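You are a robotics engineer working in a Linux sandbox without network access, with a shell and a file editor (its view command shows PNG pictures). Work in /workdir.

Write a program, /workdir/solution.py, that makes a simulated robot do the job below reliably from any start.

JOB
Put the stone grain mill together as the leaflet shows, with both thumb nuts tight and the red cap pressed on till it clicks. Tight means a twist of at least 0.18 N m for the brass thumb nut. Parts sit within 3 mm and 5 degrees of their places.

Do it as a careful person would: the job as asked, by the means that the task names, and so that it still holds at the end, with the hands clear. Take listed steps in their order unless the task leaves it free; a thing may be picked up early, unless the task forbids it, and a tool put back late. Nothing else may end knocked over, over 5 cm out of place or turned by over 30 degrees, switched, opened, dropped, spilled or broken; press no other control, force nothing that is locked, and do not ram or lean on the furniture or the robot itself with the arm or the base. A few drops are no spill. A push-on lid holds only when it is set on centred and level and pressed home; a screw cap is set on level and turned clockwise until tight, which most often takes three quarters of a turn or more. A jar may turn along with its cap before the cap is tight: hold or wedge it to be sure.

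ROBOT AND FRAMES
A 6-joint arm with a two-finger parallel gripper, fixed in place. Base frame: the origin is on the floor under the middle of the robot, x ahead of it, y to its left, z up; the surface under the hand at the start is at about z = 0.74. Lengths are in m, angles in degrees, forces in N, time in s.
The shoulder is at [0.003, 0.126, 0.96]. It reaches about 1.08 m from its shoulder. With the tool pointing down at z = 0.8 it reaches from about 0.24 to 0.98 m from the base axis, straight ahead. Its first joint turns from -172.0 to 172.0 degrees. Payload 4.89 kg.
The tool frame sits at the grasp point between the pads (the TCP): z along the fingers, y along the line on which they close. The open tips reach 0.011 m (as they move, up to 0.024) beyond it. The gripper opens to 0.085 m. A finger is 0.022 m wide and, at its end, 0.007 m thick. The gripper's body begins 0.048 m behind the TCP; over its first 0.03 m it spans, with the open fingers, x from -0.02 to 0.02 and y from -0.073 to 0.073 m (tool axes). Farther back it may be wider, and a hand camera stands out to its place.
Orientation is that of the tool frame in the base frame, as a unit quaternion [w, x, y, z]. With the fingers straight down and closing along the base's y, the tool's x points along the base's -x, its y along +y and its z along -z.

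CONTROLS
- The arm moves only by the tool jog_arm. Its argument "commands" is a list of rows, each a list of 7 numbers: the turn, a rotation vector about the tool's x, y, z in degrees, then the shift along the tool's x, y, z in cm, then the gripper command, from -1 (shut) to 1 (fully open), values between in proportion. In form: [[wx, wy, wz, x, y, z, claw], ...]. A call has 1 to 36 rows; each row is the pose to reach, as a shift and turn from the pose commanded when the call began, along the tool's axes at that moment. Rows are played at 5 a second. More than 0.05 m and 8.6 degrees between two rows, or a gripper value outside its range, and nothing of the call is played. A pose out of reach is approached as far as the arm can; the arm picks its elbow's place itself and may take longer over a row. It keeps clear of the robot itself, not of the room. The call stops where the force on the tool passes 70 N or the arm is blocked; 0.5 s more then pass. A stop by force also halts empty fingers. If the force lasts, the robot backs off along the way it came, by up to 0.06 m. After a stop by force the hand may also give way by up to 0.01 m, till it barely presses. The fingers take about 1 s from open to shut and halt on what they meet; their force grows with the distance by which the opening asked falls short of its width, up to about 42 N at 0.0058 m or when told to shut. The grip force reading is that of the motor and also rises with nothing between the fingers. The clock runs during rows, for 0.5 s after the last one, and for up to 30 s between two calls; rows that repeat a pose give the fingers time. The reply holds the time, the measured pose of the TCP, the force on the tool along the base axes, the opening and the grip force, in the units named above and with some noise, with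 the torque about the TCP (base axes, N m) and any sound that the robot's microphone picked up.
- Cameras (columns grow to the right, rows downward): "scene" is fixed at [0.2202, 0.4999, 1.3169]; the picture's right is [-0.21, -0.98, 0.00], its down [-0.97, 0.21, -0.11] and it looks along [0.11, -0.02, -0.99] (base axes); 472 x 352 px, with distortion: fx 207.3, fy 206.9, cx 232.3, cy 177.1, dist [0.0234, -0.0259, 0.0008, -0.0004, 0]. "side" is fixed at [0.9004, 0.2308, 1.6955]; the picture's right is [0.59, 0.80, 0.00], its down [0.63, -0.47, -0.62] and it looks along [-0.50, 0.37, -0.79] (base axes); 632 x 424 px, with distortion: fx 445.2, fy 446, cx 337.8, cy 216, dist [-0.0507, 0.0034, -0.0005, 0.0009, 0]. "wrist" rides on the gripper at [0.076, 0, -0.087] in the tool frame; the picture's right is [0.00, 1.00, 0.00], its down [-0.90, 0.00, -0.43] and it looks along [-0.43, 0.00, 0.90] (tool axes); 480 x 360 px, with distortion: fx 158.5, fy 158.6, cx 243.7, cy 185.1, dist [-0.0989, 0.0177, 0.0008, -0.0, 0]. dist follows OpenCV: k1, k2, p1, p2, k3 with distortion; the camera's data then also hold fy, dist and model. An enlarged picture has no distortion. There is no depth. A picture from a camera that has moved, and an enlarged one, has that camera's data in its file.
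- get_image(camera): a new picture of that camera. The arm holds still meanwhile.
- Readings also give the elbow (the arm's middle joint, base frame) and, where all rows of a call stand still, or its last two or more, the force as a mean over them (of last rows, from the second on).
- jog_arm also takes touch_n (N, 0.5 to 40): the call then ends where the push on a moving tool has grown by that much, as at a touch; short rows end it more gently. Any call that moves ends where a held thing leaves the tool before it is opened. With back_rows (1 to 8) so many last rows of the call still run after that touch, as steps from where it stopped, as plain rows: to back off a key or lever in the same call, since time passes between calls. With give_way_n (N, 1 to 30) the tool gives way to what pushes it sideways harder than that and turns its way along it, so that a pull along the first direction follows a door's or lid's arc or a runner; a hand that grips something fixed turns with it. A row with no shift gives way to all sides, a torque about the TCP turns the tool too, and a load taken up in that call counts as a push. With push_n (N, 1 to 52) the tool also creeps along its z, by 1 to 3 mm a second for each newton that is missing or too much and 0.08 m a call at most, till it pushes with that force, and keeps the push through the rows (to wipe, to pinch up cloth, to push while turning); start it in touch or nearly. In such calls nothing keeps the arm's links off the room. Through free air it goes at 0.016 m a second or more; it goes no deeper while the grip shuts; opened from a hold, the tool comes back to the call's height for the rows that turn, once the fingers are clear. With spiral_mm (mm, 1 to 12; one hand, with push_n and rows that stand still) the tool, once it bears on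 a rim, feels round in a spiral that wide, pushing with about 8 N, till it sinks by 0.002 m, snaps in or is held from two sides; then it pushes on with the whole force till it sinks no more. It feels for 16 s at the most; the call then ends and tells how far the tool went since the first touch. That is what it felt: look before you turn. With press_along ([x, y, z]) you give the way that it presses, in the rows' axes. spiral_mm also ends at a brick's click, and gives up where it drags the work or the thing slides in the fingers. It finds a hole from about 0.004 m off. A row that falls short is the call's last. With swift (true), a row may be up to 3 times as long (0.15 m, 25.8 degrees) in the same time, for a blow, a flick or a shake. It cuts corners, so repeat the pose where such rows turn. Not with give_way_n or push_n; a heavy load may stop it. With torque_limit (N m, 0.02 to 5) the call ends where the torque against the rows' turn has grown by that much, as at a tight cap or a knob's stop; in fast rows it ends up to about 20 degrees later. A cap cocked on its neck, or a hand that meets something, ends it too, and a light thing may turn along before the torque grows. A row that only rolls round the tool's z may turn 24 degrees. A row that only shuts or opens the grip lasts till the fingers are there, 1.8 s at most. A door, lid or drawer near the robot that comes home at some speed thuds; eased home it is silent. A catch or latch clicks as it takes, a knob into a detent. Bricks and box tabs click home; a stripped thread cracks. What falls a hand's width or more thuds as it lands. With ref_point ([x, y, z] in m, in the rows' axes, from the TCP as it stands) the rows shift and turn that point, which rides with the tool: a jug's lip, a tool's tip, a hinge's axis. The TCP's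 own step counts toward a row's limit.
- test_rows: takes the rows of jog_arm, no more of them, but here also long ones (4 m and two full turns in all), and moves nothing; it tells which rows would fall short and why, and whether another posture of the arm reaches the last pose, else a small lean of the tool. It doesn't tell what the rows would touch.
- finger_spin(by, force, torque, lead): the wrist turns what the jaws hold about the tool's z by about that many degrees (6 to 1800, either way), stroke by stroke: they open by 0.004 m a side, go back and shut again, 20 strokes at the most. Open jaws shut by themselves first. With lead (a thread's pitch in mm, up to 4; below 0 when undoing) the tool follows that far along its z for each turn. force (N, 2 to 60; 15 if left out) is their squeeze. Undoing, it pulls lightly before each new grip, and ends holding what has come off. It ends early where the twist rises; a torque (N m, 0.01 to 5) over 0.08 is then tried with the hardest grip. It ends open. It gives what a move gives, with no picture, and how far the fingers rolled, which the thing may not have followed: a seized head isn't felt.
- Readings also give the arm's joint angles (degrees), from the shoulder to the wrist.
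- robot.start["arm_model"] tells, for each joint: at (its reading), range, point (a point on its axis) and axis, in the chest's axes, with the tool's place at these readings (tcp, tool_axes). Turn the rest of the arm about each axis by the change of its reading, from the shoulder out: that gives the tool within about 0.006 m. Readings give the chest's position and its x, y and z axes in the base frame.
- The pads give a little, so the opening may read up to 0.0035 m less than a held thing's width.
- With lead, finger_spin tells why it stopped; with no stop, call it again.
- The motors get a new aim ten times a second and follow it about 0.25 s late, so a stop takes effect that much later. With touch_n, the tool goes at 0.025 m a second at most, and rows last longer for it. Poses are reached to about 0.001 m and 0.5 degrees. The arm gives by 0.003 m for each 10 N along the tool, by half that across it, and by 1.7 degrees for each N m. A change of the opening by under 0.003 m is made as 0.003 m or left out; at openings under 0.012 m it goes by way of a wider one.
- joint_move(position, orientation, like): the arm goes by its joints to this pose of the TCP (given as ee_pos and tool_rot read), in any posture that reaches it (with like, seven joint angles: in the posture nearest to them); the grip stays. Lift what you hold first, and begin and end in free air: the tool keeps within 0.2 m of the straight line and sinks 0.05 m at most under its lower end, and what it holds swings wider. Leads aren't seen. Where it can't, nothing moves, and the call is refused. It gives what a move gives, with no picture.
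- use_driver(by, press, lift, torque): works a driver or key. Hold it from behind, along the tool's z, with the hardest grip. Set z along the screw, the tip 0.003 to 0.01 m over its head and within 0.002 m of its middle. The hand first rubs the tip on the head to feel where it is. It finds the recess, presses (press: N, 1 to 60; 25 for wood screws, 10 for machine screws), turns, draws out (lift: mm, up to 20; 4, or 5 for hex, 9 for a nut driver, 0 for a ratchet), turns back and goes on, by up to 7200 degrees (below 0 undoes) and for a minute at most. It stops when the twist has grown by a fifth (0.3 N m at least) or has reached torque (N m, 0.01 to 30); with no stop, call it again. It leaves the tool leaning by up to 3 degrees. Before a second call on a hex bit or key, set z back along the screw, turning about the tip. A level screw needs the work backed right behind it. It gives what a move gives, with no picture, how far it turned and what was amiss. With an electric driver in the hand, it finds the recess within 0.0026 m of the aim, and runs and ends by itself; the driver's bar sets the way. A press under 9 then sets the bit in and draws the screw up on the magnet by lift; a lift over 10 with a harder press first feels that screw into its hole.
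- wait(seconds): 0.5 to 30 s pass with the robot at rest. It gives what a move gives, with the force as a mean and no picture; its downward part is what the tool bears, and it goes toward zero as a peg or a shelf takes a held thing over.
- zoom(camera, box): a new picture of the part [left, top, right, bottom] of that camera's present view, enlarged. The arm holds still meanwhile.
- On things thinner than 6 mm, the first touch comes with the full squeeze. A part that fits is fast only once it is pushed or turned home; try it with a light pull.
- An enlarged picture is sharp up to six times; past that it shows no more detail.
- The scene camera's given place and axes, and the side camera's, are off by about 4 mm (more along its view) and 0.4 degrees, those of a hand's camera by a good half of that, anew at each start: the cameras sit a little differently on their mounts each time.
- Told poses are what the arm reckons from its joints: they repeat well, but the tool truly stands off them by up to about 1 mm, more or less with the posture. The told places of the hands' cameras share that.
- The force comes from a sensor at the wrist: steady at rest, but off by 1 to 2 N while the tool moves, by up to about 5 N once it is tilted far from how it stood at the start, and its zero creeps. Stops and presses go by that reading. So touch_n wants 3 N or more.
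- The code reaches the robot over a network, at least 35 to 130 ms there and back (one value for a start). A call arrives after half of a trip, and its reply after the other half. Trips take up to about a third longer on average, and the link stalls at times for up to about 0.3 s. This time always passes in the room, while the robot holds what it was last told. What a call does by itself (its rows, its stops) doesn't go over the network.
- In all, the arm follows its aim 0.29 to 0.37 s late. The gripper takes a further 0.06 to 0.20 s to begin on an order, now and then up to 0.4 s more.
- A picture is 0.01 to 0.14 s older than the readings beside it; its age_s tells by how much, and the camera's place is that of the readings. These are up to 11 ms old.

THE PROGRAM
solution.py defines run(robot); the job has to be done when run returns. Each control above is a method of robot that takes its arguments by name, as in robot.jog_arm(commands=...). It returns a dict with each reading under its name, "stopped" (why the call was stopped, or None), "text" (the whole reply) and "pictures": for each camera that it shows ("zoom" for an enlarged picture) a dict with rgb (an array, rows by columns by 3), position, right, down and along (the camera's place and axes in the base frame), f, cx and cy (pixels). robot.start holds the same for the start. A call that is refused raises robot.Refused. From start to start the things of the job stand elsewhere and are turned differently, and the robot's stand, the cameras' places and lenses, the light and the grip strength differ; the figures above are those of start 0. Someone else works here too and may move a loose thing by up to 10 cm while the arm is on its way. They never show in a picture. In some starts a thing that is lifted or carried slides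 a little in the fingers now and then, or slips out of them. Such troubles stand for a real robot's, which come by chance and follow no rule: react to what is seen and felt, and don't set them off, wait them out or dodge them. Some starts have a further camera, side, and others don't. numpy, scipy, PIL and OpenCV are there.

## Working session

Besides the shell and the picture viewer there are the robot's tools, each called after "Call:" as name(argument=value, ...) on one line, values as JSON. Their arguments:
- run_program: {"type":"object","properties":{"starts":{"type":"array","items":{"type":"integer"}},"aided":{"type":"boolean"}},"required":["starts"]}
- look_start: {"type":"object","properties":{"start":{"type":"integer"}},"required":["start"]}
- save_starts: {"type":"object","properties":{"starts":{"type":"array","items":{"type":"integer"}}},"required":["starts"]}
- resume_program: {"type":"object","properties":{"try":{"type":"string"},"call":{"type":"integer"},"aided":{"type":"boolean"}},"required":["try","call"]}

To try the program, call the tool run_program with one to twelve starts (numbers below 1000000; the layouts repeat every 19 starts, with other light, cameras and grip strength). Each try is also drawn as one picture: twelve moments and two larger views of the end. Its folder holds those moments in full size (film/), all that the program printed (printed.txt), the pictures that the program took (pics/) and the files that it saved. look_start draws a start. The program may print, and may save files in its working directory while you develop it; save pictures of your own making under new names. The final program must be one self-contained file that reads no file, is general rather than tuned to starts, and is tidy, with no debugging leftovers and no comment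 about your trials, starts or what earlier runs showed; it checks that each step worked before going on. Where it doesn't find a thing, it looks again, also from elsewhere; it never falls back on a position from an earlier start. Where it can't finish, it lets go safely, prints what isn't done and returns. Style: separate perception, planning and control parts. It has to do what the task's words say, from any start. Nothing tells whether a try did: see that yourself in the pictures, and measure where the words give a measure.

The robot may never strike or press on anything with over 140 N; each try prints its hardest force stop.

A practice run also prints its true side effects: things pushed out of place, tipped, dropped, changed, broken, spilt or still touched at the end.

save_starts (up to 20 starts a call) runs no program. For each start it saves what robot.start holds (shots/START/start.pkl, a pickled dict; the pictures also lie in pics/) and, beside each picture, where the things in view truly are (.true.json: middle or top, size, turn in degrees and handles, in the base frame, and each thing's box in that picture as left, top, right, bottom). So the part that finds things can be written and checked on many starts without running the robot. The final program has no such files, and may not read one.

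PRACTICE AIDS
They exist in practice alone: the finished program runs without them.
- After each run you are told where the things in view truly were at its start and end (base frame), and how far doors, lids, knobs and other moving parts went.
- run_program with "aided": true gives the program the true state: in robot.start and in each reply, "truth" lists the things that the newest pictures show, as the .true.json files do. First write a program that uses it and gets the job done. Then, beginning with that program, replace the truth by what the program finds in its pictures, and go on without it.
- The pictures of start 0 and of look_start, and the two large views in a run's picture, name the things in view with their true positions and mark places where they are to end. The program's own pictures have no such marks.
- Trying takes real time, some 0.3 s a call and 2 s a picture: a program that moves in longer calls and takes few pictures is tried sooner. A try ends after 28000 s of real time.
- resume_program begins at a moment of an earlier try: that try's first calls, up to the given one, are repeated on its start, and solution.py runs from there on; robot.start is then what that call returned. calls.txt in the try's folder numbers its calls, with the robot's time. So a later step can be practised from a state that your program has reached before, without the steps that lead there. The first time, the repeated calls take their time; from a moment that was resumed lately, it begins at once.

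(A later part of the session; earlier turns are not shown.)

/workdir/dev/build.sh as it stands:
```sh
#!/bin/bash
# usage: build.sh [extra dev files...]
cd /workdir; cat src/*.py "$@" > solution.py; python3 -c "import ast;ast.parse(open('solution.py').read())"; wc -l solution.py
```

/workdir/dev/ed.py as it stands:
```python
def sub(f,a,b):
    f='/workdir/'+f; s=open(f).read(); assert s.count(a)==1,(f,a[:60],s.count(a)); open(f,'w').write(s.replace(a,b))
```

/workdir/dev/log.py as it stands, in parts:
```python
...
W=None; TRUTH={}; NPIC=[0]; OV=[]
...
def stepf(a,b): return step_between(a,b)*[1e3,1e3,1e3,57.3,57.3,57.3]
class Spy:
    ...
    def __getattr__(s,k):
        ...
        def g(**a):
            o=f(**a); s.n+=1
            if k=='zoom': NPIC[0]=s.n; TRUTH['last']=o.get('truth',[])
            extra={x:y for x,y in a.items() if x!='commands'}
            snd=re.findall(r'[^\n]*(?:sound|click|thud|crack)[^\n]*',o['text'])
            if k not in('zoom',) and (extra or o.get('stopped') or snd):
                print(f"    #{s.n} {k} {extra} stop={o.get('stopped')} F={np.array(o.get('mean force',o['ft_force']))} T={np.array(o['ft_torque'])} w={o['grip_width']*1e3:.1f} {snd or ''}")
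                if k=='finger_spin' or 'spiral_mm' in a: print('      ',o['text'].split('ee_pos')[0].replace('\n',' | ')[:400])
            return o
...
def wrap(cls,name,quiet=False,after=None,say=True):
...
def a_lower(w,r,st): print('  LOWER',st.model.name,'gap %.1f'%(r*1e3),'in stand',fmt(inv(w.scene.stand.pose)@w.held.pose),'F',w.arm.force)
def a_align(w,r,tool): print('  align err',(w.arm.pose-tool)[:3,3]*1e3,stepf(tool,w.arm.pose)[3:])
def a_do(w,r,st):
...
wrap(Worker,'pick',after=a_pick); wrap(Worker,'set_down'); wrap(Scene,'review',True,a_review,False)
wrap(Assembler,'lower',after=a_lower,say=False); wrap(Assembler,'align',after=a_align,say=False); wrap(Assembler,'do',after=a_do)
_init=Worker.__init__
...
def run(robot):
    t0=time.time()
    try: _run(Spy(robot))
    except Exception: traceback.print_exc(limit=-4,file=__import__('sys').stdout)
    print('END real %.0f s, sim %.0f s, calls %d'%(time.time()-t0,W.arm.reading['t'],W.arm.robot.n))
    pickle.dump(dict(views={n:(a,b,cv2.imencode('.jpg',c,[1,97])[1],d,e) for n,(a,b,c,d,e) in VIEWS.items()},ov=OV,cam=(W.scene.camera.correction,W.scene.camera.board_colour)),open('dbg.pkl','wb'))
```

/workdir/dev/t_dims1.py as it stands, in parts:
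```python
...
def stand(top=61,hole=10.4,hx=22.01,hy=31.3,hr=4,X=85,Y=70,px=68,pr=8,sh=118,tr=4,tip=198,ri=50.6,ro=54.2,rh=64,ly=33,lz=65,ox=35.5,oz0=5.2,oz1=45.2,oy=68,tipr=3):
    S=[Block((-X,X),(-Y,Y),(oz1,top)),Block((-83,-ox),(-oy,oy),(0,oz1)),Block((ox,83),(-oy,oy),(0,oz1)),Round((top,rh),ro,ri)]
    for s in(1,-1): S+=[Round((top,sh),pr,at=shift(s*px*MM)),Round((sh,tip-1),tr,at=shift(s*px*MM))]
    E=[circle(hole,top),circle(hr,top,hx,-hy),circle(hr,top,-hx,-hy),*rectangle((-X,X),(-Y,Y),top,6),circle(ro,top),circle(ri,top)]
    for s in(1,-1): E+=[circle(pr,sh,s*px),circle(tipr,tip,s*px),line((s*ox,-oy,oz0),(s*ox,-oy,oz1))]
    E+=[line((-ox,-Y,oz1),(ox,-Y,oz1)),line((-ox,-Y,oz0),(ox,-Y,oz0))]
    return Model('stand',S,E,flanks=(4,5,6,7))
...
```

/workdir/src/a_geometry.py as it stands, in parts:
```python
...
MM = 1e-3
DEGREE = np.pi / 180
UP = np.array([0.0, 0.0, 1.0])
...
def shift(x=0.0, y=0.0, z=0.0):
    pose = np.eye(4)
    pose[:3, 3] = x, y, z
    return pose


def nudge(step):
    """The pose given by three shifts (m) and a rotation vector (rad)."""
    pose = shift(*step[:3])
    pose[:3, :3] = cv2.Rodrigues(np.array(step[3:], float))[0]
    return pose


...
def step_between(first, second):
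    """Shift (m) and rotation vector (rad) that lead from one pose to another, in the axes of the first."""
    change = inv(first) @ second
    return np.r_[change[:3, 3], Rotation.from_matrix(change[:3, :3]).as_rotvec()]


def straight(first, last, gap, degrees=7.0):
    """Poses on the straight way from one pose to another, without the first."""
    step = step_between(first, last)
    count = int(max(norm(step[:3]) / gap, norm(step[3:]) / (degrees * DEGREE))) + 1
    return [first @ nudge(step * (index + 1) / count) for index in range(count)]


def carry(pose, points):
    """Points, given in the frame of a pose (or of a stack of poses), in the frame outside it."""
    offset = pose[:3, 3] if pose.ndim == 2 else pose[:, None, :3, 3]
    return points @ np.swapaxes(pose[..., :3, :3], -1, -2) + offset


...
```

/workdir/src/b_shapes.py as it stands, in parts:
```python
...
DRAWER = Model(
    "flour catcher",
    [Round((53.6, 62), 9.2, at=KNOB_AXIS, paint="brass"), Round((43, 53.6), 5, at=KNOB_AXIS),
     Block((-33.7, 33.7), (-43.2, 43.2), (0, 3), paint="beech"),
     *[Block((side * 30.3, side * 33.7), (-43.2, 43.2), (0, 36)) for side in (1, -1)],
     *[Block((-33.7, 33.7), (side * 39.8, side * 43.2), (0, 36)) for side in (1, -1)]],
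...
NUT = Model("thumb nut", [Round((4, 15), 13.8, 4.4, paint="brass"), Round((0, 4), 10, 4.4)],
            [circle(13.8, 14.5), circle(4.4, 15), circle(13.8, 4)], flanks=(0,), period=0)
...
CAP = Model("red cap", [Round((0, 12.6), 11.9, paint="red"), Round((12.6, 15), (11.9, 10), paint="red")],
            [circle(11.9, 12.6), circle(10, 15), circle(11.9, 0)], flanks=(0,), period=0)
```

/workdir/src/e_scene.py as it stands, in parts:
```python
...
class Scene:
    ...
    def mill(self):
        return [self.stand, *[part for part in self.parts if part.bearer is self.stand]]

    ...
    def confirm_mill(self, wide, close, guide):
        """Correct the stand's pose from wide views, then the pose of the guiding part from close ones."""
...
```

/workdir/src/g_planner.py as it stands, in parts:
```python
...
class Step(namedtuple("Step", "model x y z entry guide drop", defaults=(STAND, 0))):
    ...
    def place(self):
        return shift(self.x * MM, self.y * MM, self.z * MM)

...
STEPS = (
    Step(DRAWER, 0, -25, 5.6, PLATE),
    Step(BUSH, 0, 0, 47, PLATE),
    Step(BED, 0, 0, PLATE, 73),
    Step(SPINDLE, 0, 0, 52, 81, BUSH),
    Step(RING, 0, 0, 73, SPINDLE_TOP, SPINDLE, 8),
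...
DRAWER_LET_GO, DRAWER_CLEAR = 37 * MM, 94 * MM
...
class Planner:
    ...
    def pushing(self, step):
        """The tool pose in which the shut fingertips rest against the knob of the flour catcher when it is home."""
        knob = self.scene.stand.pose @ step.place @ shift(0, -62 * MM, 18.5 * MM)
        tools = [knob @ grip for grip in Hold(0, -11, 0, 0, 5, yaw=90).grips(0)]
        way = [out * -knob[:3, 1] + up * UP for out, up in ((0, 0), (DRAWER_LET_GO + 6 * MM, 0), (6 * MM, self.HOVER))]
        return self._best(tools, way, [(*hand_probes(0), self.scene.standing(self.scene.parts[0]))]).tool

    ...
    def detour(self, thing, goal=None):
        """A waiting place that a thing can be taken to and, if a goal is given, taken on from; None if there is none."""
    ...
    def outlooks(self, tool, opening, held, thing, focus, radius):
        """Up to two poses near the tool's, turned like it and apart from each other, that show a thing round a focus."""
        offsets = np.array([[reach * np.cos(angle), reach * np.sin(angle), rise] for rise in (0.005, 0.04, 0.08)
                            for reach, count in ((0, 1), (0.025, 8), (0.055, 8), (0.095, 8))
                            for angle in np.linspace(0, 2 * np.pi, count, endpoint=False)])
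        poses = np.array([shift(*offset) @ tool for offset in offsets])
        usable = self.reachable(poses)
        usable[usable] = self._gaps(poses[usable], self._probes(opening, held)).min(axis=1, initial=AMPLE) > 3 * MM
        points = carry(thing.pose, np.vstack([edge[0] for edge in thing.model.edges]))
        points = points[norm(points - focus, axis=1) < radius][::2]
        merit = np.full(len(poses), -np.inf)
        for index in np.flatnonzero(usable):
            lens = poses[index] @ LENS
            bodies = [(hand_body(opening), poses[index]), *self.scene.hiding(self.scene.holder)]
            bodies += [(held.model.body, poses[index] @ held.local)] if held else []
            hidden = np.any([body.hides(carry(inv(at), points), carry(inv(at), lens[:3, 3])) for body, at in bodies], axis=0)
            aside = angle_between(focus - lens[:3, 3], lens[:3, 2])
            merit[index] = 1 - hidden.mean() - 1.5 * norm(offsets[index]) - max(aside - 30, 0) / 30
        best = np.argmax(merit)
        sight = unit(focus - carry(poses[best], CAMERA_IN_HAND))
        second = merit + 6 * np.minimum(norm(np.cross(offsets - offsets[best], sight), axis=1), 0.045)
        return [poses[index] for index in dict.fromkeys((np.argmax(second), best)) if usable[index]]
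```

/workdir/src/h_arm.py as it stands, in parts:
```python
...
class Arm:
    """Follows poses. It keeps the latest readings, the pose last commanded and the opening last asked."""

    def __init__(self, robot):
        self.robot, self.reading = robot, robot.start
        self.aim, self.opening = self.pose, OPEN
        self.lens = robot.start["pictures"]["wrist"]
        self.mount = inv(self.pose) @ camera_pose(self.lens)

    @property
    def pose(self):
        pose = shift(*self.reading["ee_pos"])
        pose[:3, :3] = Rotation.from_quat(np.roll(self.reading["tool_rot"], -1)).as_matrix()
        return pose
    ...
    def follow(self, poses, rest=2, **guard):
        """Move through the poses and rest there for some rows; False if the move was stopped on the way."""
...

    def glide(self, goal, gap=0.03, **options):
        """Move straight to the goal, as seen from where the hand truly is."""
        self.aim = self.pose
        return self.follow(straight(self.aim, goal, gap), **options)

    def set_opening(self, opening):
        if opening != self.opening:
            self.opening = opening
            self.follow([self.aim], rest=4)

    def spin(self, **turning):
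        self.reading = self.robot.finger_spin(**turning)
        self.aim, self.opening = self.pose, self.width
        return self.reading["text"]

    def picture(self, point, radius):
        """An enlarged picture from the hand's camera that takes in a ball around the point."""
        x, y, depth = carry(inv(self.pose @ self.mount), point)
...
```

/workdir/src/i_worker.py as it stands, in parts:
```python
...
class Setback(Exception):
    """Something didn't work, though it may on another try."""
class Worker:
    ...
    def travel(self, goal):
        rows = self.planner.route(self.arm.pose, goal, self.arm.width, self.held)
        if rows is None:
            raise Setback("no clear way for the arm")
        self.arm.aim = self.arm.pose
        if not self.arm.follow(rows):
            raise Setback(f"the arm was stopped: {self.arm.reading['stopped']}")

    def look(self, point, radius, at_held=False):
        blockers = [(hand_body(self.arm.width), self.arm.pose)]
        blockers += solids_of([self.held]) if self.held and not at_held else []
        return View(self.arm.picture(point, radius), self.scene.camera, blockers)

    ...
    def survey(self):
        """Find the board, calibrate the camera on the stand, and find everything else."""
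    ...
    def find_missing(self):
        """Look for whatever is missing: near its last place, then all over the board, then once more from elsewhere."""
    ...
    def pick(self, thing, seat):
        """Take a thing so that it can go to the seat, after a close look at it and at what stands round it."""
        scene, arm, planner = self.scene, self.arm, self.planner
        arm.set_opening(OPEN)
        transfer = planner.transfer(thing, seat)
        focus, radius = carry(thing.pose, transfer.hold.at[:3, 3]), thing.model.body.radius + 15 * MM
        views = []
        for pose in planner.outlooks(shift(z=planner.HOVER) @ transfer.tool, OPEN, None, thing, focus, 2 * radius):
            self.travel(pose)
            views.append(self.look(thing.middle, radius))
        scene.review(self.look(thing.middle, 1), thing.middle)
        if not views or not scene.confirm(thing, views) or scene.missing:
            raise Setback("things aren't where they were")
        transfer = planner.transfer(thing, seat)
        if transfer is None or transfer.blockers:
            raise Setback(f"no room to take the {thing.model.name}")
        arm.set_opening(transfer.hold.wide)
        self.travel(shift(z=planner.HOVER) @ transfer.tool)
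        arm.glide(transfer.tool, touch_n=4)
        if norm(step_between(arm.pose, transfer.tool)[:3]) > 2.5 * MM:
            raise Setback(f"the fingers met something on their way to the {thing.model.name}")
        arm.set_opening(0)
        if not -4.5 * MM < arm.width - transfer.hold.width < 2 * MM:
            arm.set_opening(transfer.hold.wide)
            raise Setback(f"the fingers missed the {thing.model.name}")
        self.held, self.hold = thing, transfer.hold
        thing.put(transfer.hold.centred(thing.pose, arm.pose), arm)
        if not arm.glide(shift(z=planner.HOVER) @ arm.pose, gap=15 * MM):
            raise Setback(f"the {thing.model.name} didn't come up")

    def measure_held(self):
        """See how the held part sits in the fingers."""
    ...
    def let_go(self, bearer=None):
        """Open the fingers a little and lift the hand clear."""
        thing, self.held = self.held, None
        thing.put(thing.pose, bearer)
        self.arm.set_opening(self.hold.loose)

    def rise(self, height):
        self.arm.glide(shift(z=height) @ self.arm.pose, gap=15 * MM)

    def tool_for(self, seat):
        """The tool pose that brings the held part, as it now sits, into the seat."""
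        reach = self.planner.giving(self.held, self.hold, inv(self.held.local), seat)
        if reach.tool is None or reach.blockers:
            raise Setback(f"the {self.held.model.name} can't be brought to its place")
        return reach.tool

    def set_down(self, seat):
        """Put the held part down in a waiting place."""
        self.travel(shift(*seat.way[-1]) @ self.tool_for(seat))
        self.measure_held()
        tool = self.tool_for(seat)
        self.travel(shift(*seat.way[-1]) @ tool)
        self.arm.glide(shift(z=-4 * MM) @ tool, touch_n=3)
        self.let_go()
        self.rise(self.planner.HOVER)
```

Call:
run_program(starts=[3], aided=true)

```text
start 3: the program ran to its end; ended at 83 s after 56 calls; force stops 0; side effects: none; picture: runs/015_start3/film.png
truly, at the start (base frame, m): beech mill stand middle [0.311, 0.711, 0.851], turned -10.0 degrees; bronze bush middle [0.445, 0.63, 0.765], turned -144.0 degrees; flat-sided bed stone middle [-0.025, 0.655, 0.762], turned 0.0 degrees; steel spindle middle [-0.008, 0.77, 0.84], turned 0.0 degrees; white spacer ring middle [-0.029, 0.551, 0.756], turned -55.0 degrees; round runner stone middle [0.09, 0.655, 0.768], turned 0.0 degrees; beech casing middle [0.495, 0.768, 0.781], turned -9.0 degrees; copper hopper middle [0.665, 0.745, 0.778], turned 0.0 degrees; dark bridge bar middle [0.59, 0.635, 0.758], turned 0.0 degrees; black crank middle [0.094, 0.77, 0.789], turned 0.0 degrees; flour catcher middle [0.308, 0.522, 0.77], turned -21.0 degrees; black sleeve middle [0.399, 0.58, 0.777], turned -177.0 degrees; black sleeve middle [0.485, 0.675, 0.777], turned -89.0 degrees; brass thumb nut middle [0.611, 0.581, 0.759], turned 21.0 degrees; brass thumb nut middle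 [0.514, 0.589, 0.759], turned -146.0 degrees; red spindle cap middle [0.421, 0.498, 0.759], turned -34.0 degrees
truly, at the end (base frame, m): beech mill stand middle [0.311, 0.711, 0.851], turned -10.0 degrees; bronze bush middle [0.445, 0.63, 0.765], turned -144.0 degrees; flat-sided bed stone middle [-0.025, 0.655, 0.762], turned 0.0 degrees; steel spindle middle [-0.008, 0.77, 0.84], turned 0.0 degrees; white spacer ring middle [-0.029, 0.551, 0.756], turned -55.0 degrees; round runner stone middle [0.09, 0.655, 0.768], turned 0.0 degrees; beech casing middle [0.495, 0.768, 0.781], turned -9.0 degrees; copper hopper middle [0.665, 0.745, 0.778], turned 0.0 degrees; dark bridge bar middle [0.59, 0.635, 0.758], turned 0.0 degrees; black crank middle [0.094, 0.77, 0.789], turned 0.0 degrees; flour catcher middle [0.308, 0.522, 0.77], turned -21.0 degrees; black sleeve middle [0.399, 0.58, 0.777], turned -177.0 degrees; black sleeve middle [0.485, 0.675, 0.777], turned -89.0 degrees; brass thumb nut middle [0.611, 0.581, 0.759], turned 21.0 degrees; brass thumb nut middle [0.514, 0.589, 0.759], turned -146.0 degrees; red spindle cap middle [0.421, 0.498, 0.759], turned -34.0 degrees
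first [ 0.29  0.12 -0.1  -0.18 -0.19 -0.13]
rest [ 0.22  0.05 -0.2  -0.18 -0.19 -0.13]
rest [ 0.22  0.05 -0.2  -0.18 -0.19 -0.13]
rest [ 0.22  0.05 -0.2  -0.18 -0.19 -0.13]
hops same goal
[ 0.36  0.04 -0.3  -0.18 -0.19 -0.13]
[ 0.32  0.4  -0.1  -0.18 -0.19 -0.13]
[ 0.1   0.35  0.1  -0.18 -0.19 -0.13]
[ 0.54 -0.33  0.   -0.18 -0.19 -0.13]
[ 0.32  0.4   0.3  -0.18 -0.19 -0.13]
[ 0.62 -0.27  0.3  -0.18 -0.19 -0.13]
z hops same goal
[ 0.4  -0.32 -0.1  -0.18 -0.19 -0.13]
[ 0.33 -0.24  0.2  -0.18 -0.19 -0.13]
[ 0.26 -0.31  0.3  -0.18 -0.19 -0.13]
[ 0.12 -0.29  0.   -0.18 -0.19 -0.13]
1.5mm steps down
[ 0.32 -0.38  0.2  -0.18 -0.19 -0.13]
[ 0.12 -0.29 -0.1  -0.18 -0.19 -0.13]
[ 0.32 -0.38  0.2  -0.18 -0.19 -0.13]
[ 0.26 -0.31  0.1  -0.18 -0.19 -0.13]
[ 0.4  -0.32 -0.5  -0.18 -0.19 -0.13]
[ 0.24 -0.45  0.2  -0.18 -0.19 -0.13]
[ 0.12 -0.29 -0.4  -0.18 -0.19 -0.13]
[ 0.18 -0.37  0.1  -0.18 -0.19 -0.13]
[ 0.4  -0.32 -0.5  -0.18 -0.19 -0.13]
[ 0.19 -0.23  0.3  -0.18 -0.19 -0.13]
touch_n moves 10 mm
[ 0.4  -0.32 -0.1  -0.18 -0.19 -0.13]
[ 0.33 -0.24  0.   -0.18 -0.19 -0.13]
[ 0.49 -0.11  0.   -0.18 -0.19 -0.13]
[ 0.33 -0.24  0.   -0.18 -0.19 -0.13]
[ 0.13 -0.15  0.1  -0.18 -0.19 -0.13]
long hop w/ rotation
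[ 0.37  0.18  0.1  -0.03 -0.25  0.01]
[-0.23 -0.19 -0.2  -0.18 -0.19  0.01]
[ 0.39 -0.46 -0.6  -0.11 -0.04  0.01]
[-0.22 -0.05 -0.4  -0.25  0.03  0.01]
[ 0.59  0.23 -0.4  -0.07 -0.15  0.01]
0.3 mm steps x
[ 0.36  0.3  -0.4  -0.07 -0.15  0.01]
[-0.01  0.23 -0.4  -0.07 -0.15  0.01]
[-0.24  0.3  -0.4  -0.07 -0.15  0.01]
[ 0.48  0.49 -0.3  -0.07 -0.15  0.01]
[ 0.18  0.49 -0.3  -0.07 -0.15  0.01]
[-0.06  0.42 -0.3  -0.07 -0.15  0.01]
[ 0.28  0.43 -0.1  -0.07 -0.15  0.01]
[-0.02  0.43 -0.1  -0.07 -0.15  0.01]
0.15 deg steps z
[-0.02  0.43 -0.1  -0.07 -0.15 -0.14]
[-0.02  0.43 -0.1  -0.07 -0.15 -0.29]
[-0.02  0.43 -0.1  -0.07 -0.15  0.03]
[-0.02  0.43 -0.1  -0.07 -0.15 -0.12]
[-0.01  0.43 -0.1  -0.07 -0.15 -0.27]
[-0.01  0.43 -0.1  -0.07 -0.15  0.09]
push_n
[ 0.13  0.42  2.6  -0.11 -0.04  0.09] None
[-0.08  0.51  5.4  -0.07 -0.15  0.09] None
[ 0.35  0.46  7.9  -0.07 -0.15  0.09] None
```

```bash
cd /workdir
python3 - <<'E'
exec(open('/workdir/dev/ed.py').read())
sub('src/h_arm.py','''    """Follows poses. It keeps the latest readings, the pose last commanded and the opening last asked."""
''','''    """Follows poses. It keeps the latest readings, the pose last commanded and the opening last asked."""

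    # The smallest shift and turn that the arm makes along and about the tool's axes.
    NOTCH, TURN_NOTCH = 0.78 * MM, 0.45 * DEGREE
''')
sub('src/h_arm.py','''    def glide(self, goal, gap=0.03, **options):
        """Move straight to the goal, as seen from where the hand truly is."""
        self.aim = self.pose
        return self.follow(straight(self.aim, goal, gap), **options)
''','''    def glide(self, goal, gap=0.03, **options):
        return self.follow(straight(self.aim, goal, gap), **options)

    def slide(self, offset, gap=15 * MM, **options):
        return self.glide(shift(*offset) @ self.aim, gap, **options)

    def trim(self, goal, point):
        """From very near the goal, bring a point that rides with the tool as close to its place as the arm can."""
        for _ in range(3):
            turning = np.round(step_between(self.pose, goal)[3:] / self.TURN_NOTCH) * self.TURN_NOTCH
            miss = carry(inv(self.pose) @ goal, point) - carry(nudge([0, 0, 0, *turning]), point)
            step = np.r_[np.round(miss / self.NOTCH) * self.NOTCH, turning]
            if not step.any():
                break
            self.follow([self.aim @ nudge(step)])
        self.aim = self.pose
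''')
sub('src/i_worker.py','''    def rise(self, height):
        self.arm.glide(shift(z=height) @ self.arm.pose, gap=15 * MM)

''','')
sub('src/i_worker.py','''        if not arm.glide(shift(z=planner.HOVER) @ arm.pose, gap=15 * MM):''','''        if not arm.slide(planner.HOVER * UP):''')
sub('src/i_worker.py','''        self.travel(shift(z=planner.HOVER) @ transfer.tool)
        arm.glide(transfer.tool, touch_n=4)
''','''        self.travel(shift(z=planner.HOVER) @ transfer.tool)
        arm.trim(shift(z=planner.HOVER) @ transfer.tool, 0 * UP)
        arm.glide(transfer.tool, touch_n=4)
''')
sub('src/i_worker.py','self.rise(self.planner.HOVER)','self.arm.slide(self.planner.HOVER * UP)')
sub('src/g_planner.py','for rise in (0.005, 0.04, 0.08)\n','for rise in (0.005, 0.04, 0.09, 0.17)\n')
E
cat > src/j_job.py <<'E'
# ======================================================================================
# Control: the job
# ======================================================================================

class Assembler(Worker):
    """Fits the parts to the mill."""

    # Where, in notches of the arm across the way in, a part is tried if it doesn't go in at once.
    PROBES = ((0, 0), (1, 0), (-1, 0), (0, 1), (0, -1), (1, 1), (-1, -1), (1, -1), (-1, 1), (2, 0), (-2, 0), (0, 2), (0, -2))

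    def guide_of(self, step):
        return next(thing for thing in self.scene.mill if thing.model is step.guide)

    def line_up(self, step):
        """Look at the mill and at the held part from close by, and give the part's seat as it is then known."""
        scene, planner, held = self.scene, self.planner, self.held
        seat, guide = planner.seat(step), self.guide_of(step)
        mouth = shift(*seat.way[-1]) @ self.tool_for(seat)
        focus, radius = carry(scene.stand.pose, step.focus), step.radius
        wide, close = [], []
        for pose in planner.outlooks(mouth, self.arm.width, held, guide, focus, radius):
            self.travel(pose)
            wide = wide or [self.look(scene.stand.middle, 0.13)]
            close.append(self.look(focus, radius))
        if not scene.confirm_mill(wide, close, guide):
            raise Setback("the mill isn't where it was")
        self.measure_held()
        return planner.seat(step, guide)

    def feel_in(self, goal, way, across, beyond):
        """Move the held part along the way until it bears, trying a little aside where it catches.

        Gives how far short of the goal it has ended.
        """
        arm, line, caught, probes = self.arm, self.arm.aim, np.inf, iter(self.PROBES)

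        def short():
            return (goal - arm.pose)[:3, 3] @ way

        while True:
            arm.slide((short() + beyond) * way, 2 * MM, touch_n=5)
            if short() < 1.5 * MM:
                return short()
            if short() < caught - 2 * MM:
                line, caught, probes = arm.pose, short(), iter(self.PROBES[1:])
            probe = next(probes, None)
            if probe is None:
                return short()
            arm.slide(-2 * MM * way)
            arm.glide(shift(*arm.NOTCH * np.array(probe) @ across - 2 * MM * way) @ line)

    def lower(self, step):
        """Lower the held part into its place till it bears; how far above the place it has stopped."""
        seat = self.line_up(step)
        tool = self.tool_for(seat)
        mouth = shift(*seat.way[-1] - 5 * MM * UP) @ tool
        self.travel(mouth)
        self.arm.trim(mouth, self.held.local[:3, 3])
        across = np.array([np.cross(tool[:3, 1], UP), tool[:3, 1]])
        return self.feel_in(tool, -UP, across, 0 if step.drop else 3 * MM)

    def fit_part(self, step):
        if self.lower(step) > 2 * MM:
            raise Setback(f"the {step.model.name} doesn't go on")
        self.leave(step)

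    def leave(self, step):
        thing = self.held
        self.let_go(self.scene.stand)
        thing.put(shift(z=-step.drop * MM) @ thing.pose, self.scene.stand)
        self.arm.slide(max((step.entry - step.z) * MM, 0.04) * UP)

    def fit_drawer(self, step):
        arm, thing = self.arm, self.held
        seat = self.line_up(step)
        tool, (side, way) = self.tool_for(seat), self.scene.stand.pose[:3, :2].T
        self.travel(shift(*seat.way[-1]) @ tool)
        arm.glide(shift(*seat.way[-2]) @ tool)
        arm.trim(shift(*seat.way[-2]) @ tool, carry(thing.local, np.array([0, 43, 18]) * MM))
        if self.feel_in(tool, way, np.array([side, UP]), 0) > 2 * MM:
            raise Setback("the flour catcher doesn't go in")
        self.let_go(self.scene.stand)
        arm.slide(self.planner.HOVER * UP)
        arm.set_opening(0)
        push = self.planner.pushing(step)
        self.travel(shift(*-(DRAWER_LET_GO + 6 * MM) * way + 40 * MM * UP) @ push)
        arm.slide(-40 * MM * UP, touch_n=4)
        arm.slide((DRAWER_LET_GO + 8 * MM) * way, 2 * MM, touch_n=3)
        thing.put(self.scene.stand.pose @ step.place, self.scene.stand)
        arm.slide(-6 * MM * way)
        arm.slide(self.planner.HOVER * UP)

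    def fit_nut(self, step):
        seat = self.line_up(step)
        tool = self.tool_for(seat)
        mouth = shift(*seat.way[-1] - 5 * MM * UP) @ tool
        self.travel(mouth)
        self.arm.trim(mouth, self.held.local[:3, 3])
        self.arm.slide(-20 * MM * UP, 1.5 * MM, touch_n=4)
        for _ in range(4):
            print("NUT z", (self.held.pose[2, 3] - self.scene.stand.pose[2, 3]) * 1e3)
            self.arm.spin(by=1800, lead=1.25, torque=0.25)
            if (self.held.pose[2, 3] - self.scene.stand.pose[2, 3]) < (step.z + 1) * MM:
                break
        self.leave(step)

    def fit_cap(self, step):
        seat = self.line_up(step)
        tool = self.tool_for(seat)
        mouth = shift(*seat.way[-1] - 5 * MM * UP) @ tool
        self.travel(mouth)
        self.arm.trim(mouth, self.held.local[:3, 3])
        self.arm.slide(-20 * MM * UP, 1.5 * MM, touch_n=4)
        print("CAP z", (self.held.pose[2, 3] - self.scene.stand.pose[2, 3]) * 1e3)
        self.arm.slide(-20 * MM * UP, 1.5 * MM, touch_n=25)
        print("CAP z", (self.held.pose[2, 3] - self.scene.stand.pose[2, 3]) * 1e3)
        self.arm.slide(MM * UP)
        self.leave(step)

    def fetch(self, step):
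        """Pick up a part for the step, first moving what is in its way, or the part itself, to a waiting place."""
        planner = self.planner
        for _ in range(8):
            seat = planner.seat(step)
            things = [thing for thing in self.scene.loose if thing.model is step.model and not thing.missing]
            if not things:
                raise Setback(f"the {step.model.name} isn't found")
            options = [(planner.transfer(thing, seat), thing) for thing in things]
            transfer, thing = min(options, key=lambda option: option[0].cost if option[0] else np.inf)
            if transfer and not transfer.blockers:
                return self.pick(thing, seat)
            thing = transfer.blockers[0] if transfer else thing
            waiting = planner.detour(thing, None if transfer else seat)
            if waiting is None:
                break
            self.pick(thing, waiting)
            self.set_down(waiting)
        raise Setback(f"no way is found to bring the {step.model.name} to its place")

    def do(self, step):
        for attempt in range(3):
            try:
                self.fetch(step)
                break
            except Setback:
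                if self.held or attempt == 2:
                    raise
                self.arm.slide(0.03 * UP)
                self.find_missing()
        {DRAWER: self.fit_drawer, NUT: self.fit_nut, CAP: self.fit_cap}.get(step.model, self.fit_part)(step)


def run(robot):
    assembler = Assembler(robot)
    assembler.survey()
    assembler.find_missing()
    for step in STEPS:
        assembler.do(step)
E
python3 - <<'E'
exec(open('/workdir/dev/ed.py').read())
sub('dev/log.py',"""def a_align(w,r,tool): print('  align err',(w.arm.pose-tool)[:3,3]*1e3,stepf(tool,w.arm.pose)[3:])""","""def a_align(a,r,tool,p):
    if W.held: print('  trim err',(carry(a.pose,p)-carry(tool,p))*1e3,stepf(tool,a.pose)[3:])""")
sub('dev/log.py',"wrap(Assembler,'align',after=a_align,say=False)","wrap(Arm,'trim',after=a_align,say=False)")
sub('dev/log.py',"""            if k not in('zoom',) and (extra or o.get('stopped') or snd):
                print(f"    #{s.n} {k} {extra} stop={o.get('stopped')} F""","""            if k not in('zoom',) and (k!='jog_arm' or 'push_n' in a or o.get('stopped') or snd):
                st=o.get('stopped'); st='touch' if st and 'as much as was asked' in st else st
                hp=(inv(W.scene.stand.pose)@shift(*o['ee_pos'])@shift(*W.arm.pose[:3,:3]@W.held.local[:3,3]))[:3,3]*1e3 if W.held else ''
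                print(f"    #{s.n} {k[:6]} {list(extra.values())} {st} at{hp} F""")
sub('dev/log.py',"traceback.print_exc(limit=-4,","traceback.print_exc(limit=-2,")
E
dev/build.sh dev/log.py
```

```text
1845 solution.py
```

Call:
run_program(starts=[3,7], aided=true)

```text
start 3: the program ran to its end; ended at 460 s after 207 calls; force stops 0; side effects: none; picture: runs/016_start3/film.png
truly, at the start (base frame, m): beech mill stand middle [0.311, 0.711, 0.851], turned -10.0 degrees; bronze bush middle [0.445, 0.63, 0.765], turned -144.0 degrees; flat-sided bed stone middle [-0.025, 0.655, 0.762], turned 0.0 degrees; steel spindle middle [-0.008, 0.77, 0.84], turned 0.0 degrees; white spacer ring middle [-0.029, 0.551, 0.756], turned -55.0 degrees; round runner stone middle [0.09, 0.655, 0.768], turned 0.0 degrees; beech casing middle [0.495, 0.768, 0.781], turned -9.0 degrees; copper hopper middle [0.665, 0.745, 0.778], turned 0.0 degrees; dark bridge bar middle [0.59, 0.635, 0.758], turned 0.0 degrees; black crank middle [0.094, 0.77, 0.789], turned 0.0 degrees; flour catcher middle [0.308, 0.522, 0.77], turned -21.0 degrees; black sleeve middle [0.399, 0.58, 0.777], turned -177.0 degrees; black sleeve middle [0.485, 0.675, 0.777], turned -89.0 degrees; brass thumb nut middle [0.611, 0.581, 0.759], turned 21.0 degrees; brass thumb nut middle [0.514, 0.589, 0.759], turned -146.0 degrees; red spindle cap middle [0.421, 0.498, 0.759], turned -34.0 degrees
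truly, at the end (base frame, m): beech mill stand middle [0.311, 0.711, 0.851], turned -10.0 degrees; bronze bush middle [0.312, 0.711, 0.813], turned -135.0 degrees; flat-sided bed stone middle [0.311, 0.711, 0.824], turned -10.0 degrees; steel spindle middle [0.312, 0.711, 0.89], turned -10.0 degrees; white spacer ring middle [-0.029, 0.551, 0.756], turned -55.0 degrees; round runner stone middle [0.09, 0.655, 0.768], turned 0.0 degrees; beech casing middle [0.495, 0.768, 0.781], turned -9.0 degrees; copper hopper middle [0.665, 0.745, 0.778], turned 0.0 degrees; dark bridge bar middle [0.59, 0.635, 0.758], turned 0.0 degrees; black crank middle [0.094, 0.77, 0.789], turned 0.0 degrees; flour catcher middle [0.305, 0.678, 0.778], turned -10.0 degrees; black sleeve middle [0.399, 0.58, 0.777], turned -177.0 degrees; black sleeve middle [0.485, 0.675, 0.777], turned -89.0 degrees; brass thumb nut middle [0.611, 0.581, 0.759], turned 21.0 degrees; brass thumb nut middle [0.514, 0.589, 0.759], turned -146.0 degrees; red spindle cap middle [0.421, 0.498, 0.759], turned -34.0 degrees
-0.74 -0.56 -0.34  0.8  21.93]
  held spindle w 9.7 lean -0 F [-0.72  0.04 -1.65]
    see stand #160 e0.67 p0.73 s0.97 d[0.06 0.01 0.07 0.01 0.03 0.08]
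    see bronze bush #160 e0.73 p0.31 s0.87 d[ 0.48 -0.64 -0.33  0.01 -0.03  0.  ]
    see spindle #161 e0.59 p0.86 s0.61 d[ 0.05  0.3  -0.23  0.08 -0.22  0.15]
  trim err [-1.35  0.54  0.63] [-0.49  0.05 -0.31]
    #166 jog_ar [5] touch at[-0.99  0.5  53.84] F=[-0.4  0.4  0.6] T=[ 0.06 -0.17  0.02] w=9.7 
    #169 jog_ar [5] touch at[-0.7   1.16 53.74] F=[-0.4  0.3  0. ] T=[-0.05 -0.13  0.02] w=9.7 
    #172 jog_ar [5] touch at[-0.66  0.8  53.94] F=[0.5 0.8 0.5] T=[ 0.12 -0.14  0.01] w=9.7 
    #175 jog_ar [5] touch at[-0.66  1.03 53.73] F=[-0.3  0.4  0.5] T=[-0.06 -0.14  0.  ] w=9.7 
    #178 jog_ar [5] touch at[ 0.48  1.27 53.93] F=[-0.3  0.1  0.2] T=[ 0.01 -0.05  0.01] w=9.7 
    #181 jog_ar [5] touch at[-0.29  1.22 53.83] F=[ 0.1 -0.6  0.7] T=[-0.14 -0.24  0.01] w=9.7 
    #184 jog_ar [5] touch at[ 0.39  1.05 53.83] F=[-0.5  0.1  0.5] T=[ 0.02 -0.1   0.01] w=9.7 
    #187 jog_ar [5] touch at[ 0.29  1.95 53.83] F=[-0.2  0.3  0.6] T=[-0.06 -0.03  0.01] w=9.7 
    #190 jog_ar [5] touch at[-0.63  0.63 53.63] F=[0.5 0.9 0.3] T=[ 0.04 -0.25  0.  ] w=9.7 
    #193 jog_ar [5] touch at[-0.36  0.98 53.93] F=[-0.1 -0.3  0.1] T=[-0.06 -0.17  0.  ] w=9.7 
    #196 jog_ar [5] touch at[-0.36  0.65 53.74] F=[-0.1  0.4  0.5] T=[-0.05 -0.05  0.01] w=9.7 
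    #199 jog_ar [5] touch at[-0.7   1.09 53.93] F=[ 0.6 -0.2  0. ] T=[-0.01 -0.22 -0.01] w=9.7 
    #202 jog_ar [5] touch at[ 0.07  1.24 53.73] F=[-0.8  0.6 -0.3] T=[0.08 0.03 0.01] w=9.7 
  LOWER spindle gap 1.7 in stand [ 0.51  1.28 53.73] yaw 0.3 tilt 0.4 F [-0.8  0.6 -0.3]
  TRUE steel spindle [  1.    0.2 138. ] foot 54 yaw 0.0 tilt 0 | stand [0.311, 0.711, 0.851] -10.0
do ['white ring'] #205 t=396
find_missing [] #206 t=428
  cam [ 1.57  0.17  5.37 -0.27  0.27 -0.23] stand [311.48 709.89 751.66] yaw -10.0 tilt 0.1 missing []
find_missing [] #207 t=460
  cam [ 1.57  0.17  5.37 -0.27  0.27 -0.23] stand [311.48 709.89 751.66] yaw -10.0 tilt 0.1 missing []
!!! SETBACK no way is found to bring the white ring to its place #207
Traceback (most recent call last):
  File "solution.py", line 1753, in do
    self.fetch(step)
    ~~~~~~~~~~^^^^^^
  File "solution.py", line 1748, in fetch
    raise Setback(f"no way is found to bring the {step.model.name} to its place")
<run_path>.Setback: no way is found to bring the white ring to its place
END real 416 s, sim 460 s, calls 207

start 7: the program ran to its end; ended at 124 s after 50 calls; force stops 0; side effects: gm drawer is still touched; picture: runs/016_start7/film.png
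truly, at the start (base frame, m): beech mill stand middle [0.282, 0.584, 0.851], turned -172.0 degrees; bronze bush middle [0.266, 0.353, 0.765], turned 30.0 degrees; flat-sided bed stone middle [0.058, 0.327, 0.762], turned -163.0 degrees; steel spindle middle [-0.008, 0.57, 0.84], turned 0.0 degrees; white spacer ring middle [-0.025, 0.351, 0.756], turned 173.0 degrees; round runner stone middle [0.09, 0.455, 0.768], turned 0.0 degrees; beech casing middle [0.488, 0.55, 0.781], turned -179.0 degrees; copper hopper middle [0.614, 0.57, 0.778], turned -178.0 degrees; dark bridge bar middle [0.642, 0.368, 0.758], turned 80.0 degrees; black crank middle [0.094, 0.57, 0.789], turned 0.0 degrees; flour catcher middle [0.185, 0.345, 0.77], turned 0.0 degrees; black sleeve middle [0.573, 0.304, 0.777], turned 178.0 degrees; black sleeve middle [0.312, 0.401, 0.777], turned -127.0 degrees; brass thumb nut middle [0.361, 0.317, 0.759], turned -92.0 degrees; brass thumb nut middle [0.712, 0.427, 0.759], turned -35.0 degrees; red spindle cap middle [0.456, 0.464, 0.759], turned 82.0 degrees
truly, at the end (base frame, m): beech mill stand middle [0.282, 0.584, 0.851], turned -172.0 degrees; bronze bush middle [0.266, 0.353, 0.765], turned 30.0 degrees; flat-sided bed stone middle [0.058, 0.327, 0.762], turned -163.0 degrees; steel spindle middle [-0.008, 0.57, 0.84], turned 0.0 degrees; white spacer ring middle [-0.025, 0.351, 0.756], turned 173.0 degrees; round runner stone middle [0.09, 0.455, 0.768], turned 0.0 degrees; beech casing middle [0.488, 0.55, 0.781], turned -179.0 degrees; copper hopper middle [0.614, 0.57, 0.778], turned -178.0 degrees; dark bridge bar middle [0.642, 0.368, 0.758], turned 80.0 degrees; black crank middle [0.094, 0.57, 0.789], turned 0.0 degrees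; flour catcher middle [0.192, 0.35, 0.796], turned 0.0 degrees; black sleeve middle [0.573, 0.304, 0.777], turned 178.0 degrees; black sleeve middle [0.312, 0.401, 0.777], turned -127.0 degrees; brass thumb nut middle [0.361, 0.317, 0.759], turned -92.0 degrees; brass thumb nut middle [0.712, 0.427, 0.759], turned -35.0 degrees; red spindle cap middle [0.456, 0.464, 0.759], turned 82.0 degrees
survey [] #0 t=0
  cam [ 1.87 -2.5  -3.11  0.06 -0.04  0.03] stand [283.13 583.81 752.32] yaw -171.6 tilt 0.0 missing []
find_missing [] #31 t=65
  cam [ 1.87 -2.5  -3.11  0.06 -0.04  0.03] stand [283.13 583.81 752.32] yaw -171.6 tilt 0.0 missing []
do ['flour catcher'] #31 t=65
pick ['flour catcher'] #31 t=65
    see flour catcher #36 e0.68 p0.66 s0.81 d[-0.41  0.01 -0.02  0.37 -0.12 -0.  ]
  held flour catcher w 68.0 lean -1 F [-0.01 -0.23 -0.47]
    see stand #50 enan p0.00 s0.00 d[ 0.  0.  0. -0.  0.  0.]
    see stand #50 enan p0.00 s0.00 d[ 0.  0.  0. -0.  0.  0.]
!!! SETBACK the mill isn't where it was #50
Traceback (most recent call last):
  File "solution.py", line 1685, in fit_drawer
    seat = self.line_up(step)
  File "solution.py", line 1636, in line_up
    raise Setback("the mill isn't where it was")
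<run_path>.Setback: the mill isn't where it was
END real 74 s, sim 124 s, calls 50
```

```bash
cd /workdir && sed -n 5,60p runs/016_start3/printed.txt | cut -c1-170 | grep -v "^    #1[6-9]\|^    #20"; sed -n 30,75p runs/016_start3/calls.txt | cut -c1-150
```

```text
do ['flour catcher'] #32 t=73
pick ['flour catcher'] #32 t=73
    see flour catcher #37 e0.64 p0.58 s0.83 d[-0.83 -0.04 -0.3   0.03 -0.33 -0.08]
  held flour catcher w 68.0 lean -8 F [-0.33  0.19 -1.02]
    see stand #49 e0.73 p0.76 s0.63 d[-0.54  0.11  0.65  0.06 -0.03  0.13]
    see flour catcher #50 e0.55 p0.60 s0.77 d[-0.25  0.33 -0.03  0.13 -0.09 -0.04]
  trim err [ 0.31 -0.23 -0.17] [ 0.13 -0.03 -0.15]
    #56 jog_ar [5] touch at[  -0.05 -113.88    6.21] F=[-0.5 -1.3 -1.1] T=[-0.07 -0.07 -0.06] w=68.0 
    #59 jog_ar [5] touch at[   1.28 -113.34    6.61] F=[-1.  -1.  -1.2] T=[-0.09 -0.07 -0.03] w=68.0 
    #62 jog_ar [5] touch at[  -0.79 -113.42    6.04] F=[-0.3 -0.4 -0.6] T=[ 0.   -0.06  0.  ] w=68.0 
  TRUE flour catcher [ -0.2 -33.5  26. ] foot 8 yaw 0.0 tilt 0 | stand [0.311, 0.711, 0.851] -10.0
do ['bronze bush'] #74 t=171
pick ['bronze bush'] #74 t=171
    see bronze bush #80 e0.64 p0.48 s0.92 d[-0.29  0.86  0.63 -0.07 -0.12  3.18]
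  held bronze bush w 27.2 lean 0 F [-0.57  0.13 -0.79]
    see stand #93 e0.72 p0.82 s0.81 d[ 0.3   0.23 -0.13  0.07 -0.1  -0.12]
    see bronze bush #94 e0.58 p0.26 s0.81 d[ 0.21 -0.2  -0.05  0.48 -0.58 -0.  ]
  trim err [0.01 0.11 0.08] [ 0.06 -0.23 -0.24]
  LOWER bronze bush gap -0.1 in stand [-0.24  0.04 46.88] yaw 20.4 tilt 0.3 F [-0.79 -0.68  3.52]
  TRUE bronze bush [ 0.  0. 61.] foot 48 yaw -131.0 tilt 0 | stand [0.311, 0.711, 0.851] -10.0
do ['bed stone'] #102 t=225
pick ['bed stone'] #102 t=225
  review missing ['white ring']
    see bed stone #108 e0.64 p0.62 s0.77 d[-0.17 -0.46  0.08  0.41  0.08  1.96]
!!! SETBACK things aren't where they were #108
find_missing [] #109 t=240
  cam [ 1.57  0.17  5.37 -0.27  0.27 -0.23] stand [311.41 710.15 752.18] yaw -10.1 tilt 0.2 missing []
pick ['bed stone'] #115 t=250
    see bed stone #120 e0.64 p0.62 s0.77 d[ 0.42 -0.03  0.54  0.01  0.17 -0.23]
  held bed stone w 72.0 lean -0 F [-0.45  0.09 -2.02]
    see stand #133 e0.66 p0.78 s0.74 d[ 0.11 -0.15 -0.6  -0.06  0.    0.05]
    see bed stone #134 e0.60 p0.42 s0.75 d[-0.14  0.34 -0.17 -0.17  0.13 -0.57]
  trim err [ 0.19 -0.08 -0.06] [ 0.04 -0.09  0.2 ]
    #139 jog_ar [5] touch at[-0.15 -0.31 62.14] F=[-0.3 -0.4  0.5] T=[ 0.01 -0.13  0.01] w=72.0 
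  LOWER bed stone gap 1.1 in stand [-0.12 -0.28 62.15] yaw 179.8 tilt 0.2 F [-0.3 -0.4  0.5]
  TRUE flat-sided bed stone [ 1.   0.2 72. ] foot 62 yaw 0.0 tilt 0 | stand [0.311, 0.711, 0.851] -10.0
do ['spindle'] #142 t=299
pick ['spindle'] #142 t=299
    see spindle #148 e0.56 p0.96 s0.80 d[ 0.19  1.48  1.61  0.83  0.08 -2.49]
    see spindle #148 e0.54 p0.96 s0.80 d[ -0.    -0.08   0.28   0.2   -0.04 -21.88]
    see spindle #148 e0.45 p0.96 s0.80 d[-0.9  -1.42  0.2  -0.81  0.92 23.25]
    see spindle #148 e0.52 p0.96 s0.80 d[-1.09 -0.74 -0.56 -0.34  0.8  21.93]
  held spindle w 9.7 lean -0 F [-0.72  0.04 -1.65]
    see stand #160 e0.67 p0.73 s0.97 d[0.06 0.01 0.07 0.01 0.03 0.08]
    see bronze bush #160 e0.73 p0.31 s0.87 d[ 0.48 -0.64 -0.33  0.01 -0.03  0.  ]
    see spindle #161 e0.59 p0.86 s0.61 d[ 0.05  0.3  -0.23  0.08 -0.22  0.15]
  trim err [-1.35  0.54  0.63] [-0.49  0.05 -0.31]
30 69.3 s zoom
31 72.8 s jog_arm
32 72.9 s zoom
33 100.1 s jog_arm
34 100.2 s zoom
35 102.1 s jog_arm
36 102.2 s zoom
37 102.3 s zoom
38 104.7 s jog_arm
39 106.2 s jog_arm
40 107.5 s jog_arm
41 108.9 s jog_arm
42 112.0 s jog_arm
43 114.1 s jog_arm
44 116.1 s jog_arm
45 119.6 s jog_arm
46 119.6 s zoom
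47 119.7 s zoom
48 123.1 s jog_arm
49 123.2 s zoom
50 123.4 s zoom
51 126.0 s jog_arm
52 127.5 s jog_arm
53 128.9 s jog_arm
54 130.2 s jog_arm
55 131.6 s jog_arm
56 133.2 s jog_arm
57 134.6 s jog_arm
58 135.9 s jog_arm
59 137.3 s jog_arm
60 138.6 s jog_arm
61 140.0 s jog_arm
62 141.4 s jog_arm
63 142.7 s jog_arm
64 144.1 s jog_arm
65 150.8 s jog_arm
66 152.7 s jog_arm
67 154.7 s jog_arm
68 157.4 s jog_arm
69 159.2 s jog_arm
70 161.9 s jog_arm
71 167.7 s jog_arm
72 169.0 s jog_arm
73 170.9 s jog_arm
74 171.0 s zoom
75 175.3 s jog_arm
```

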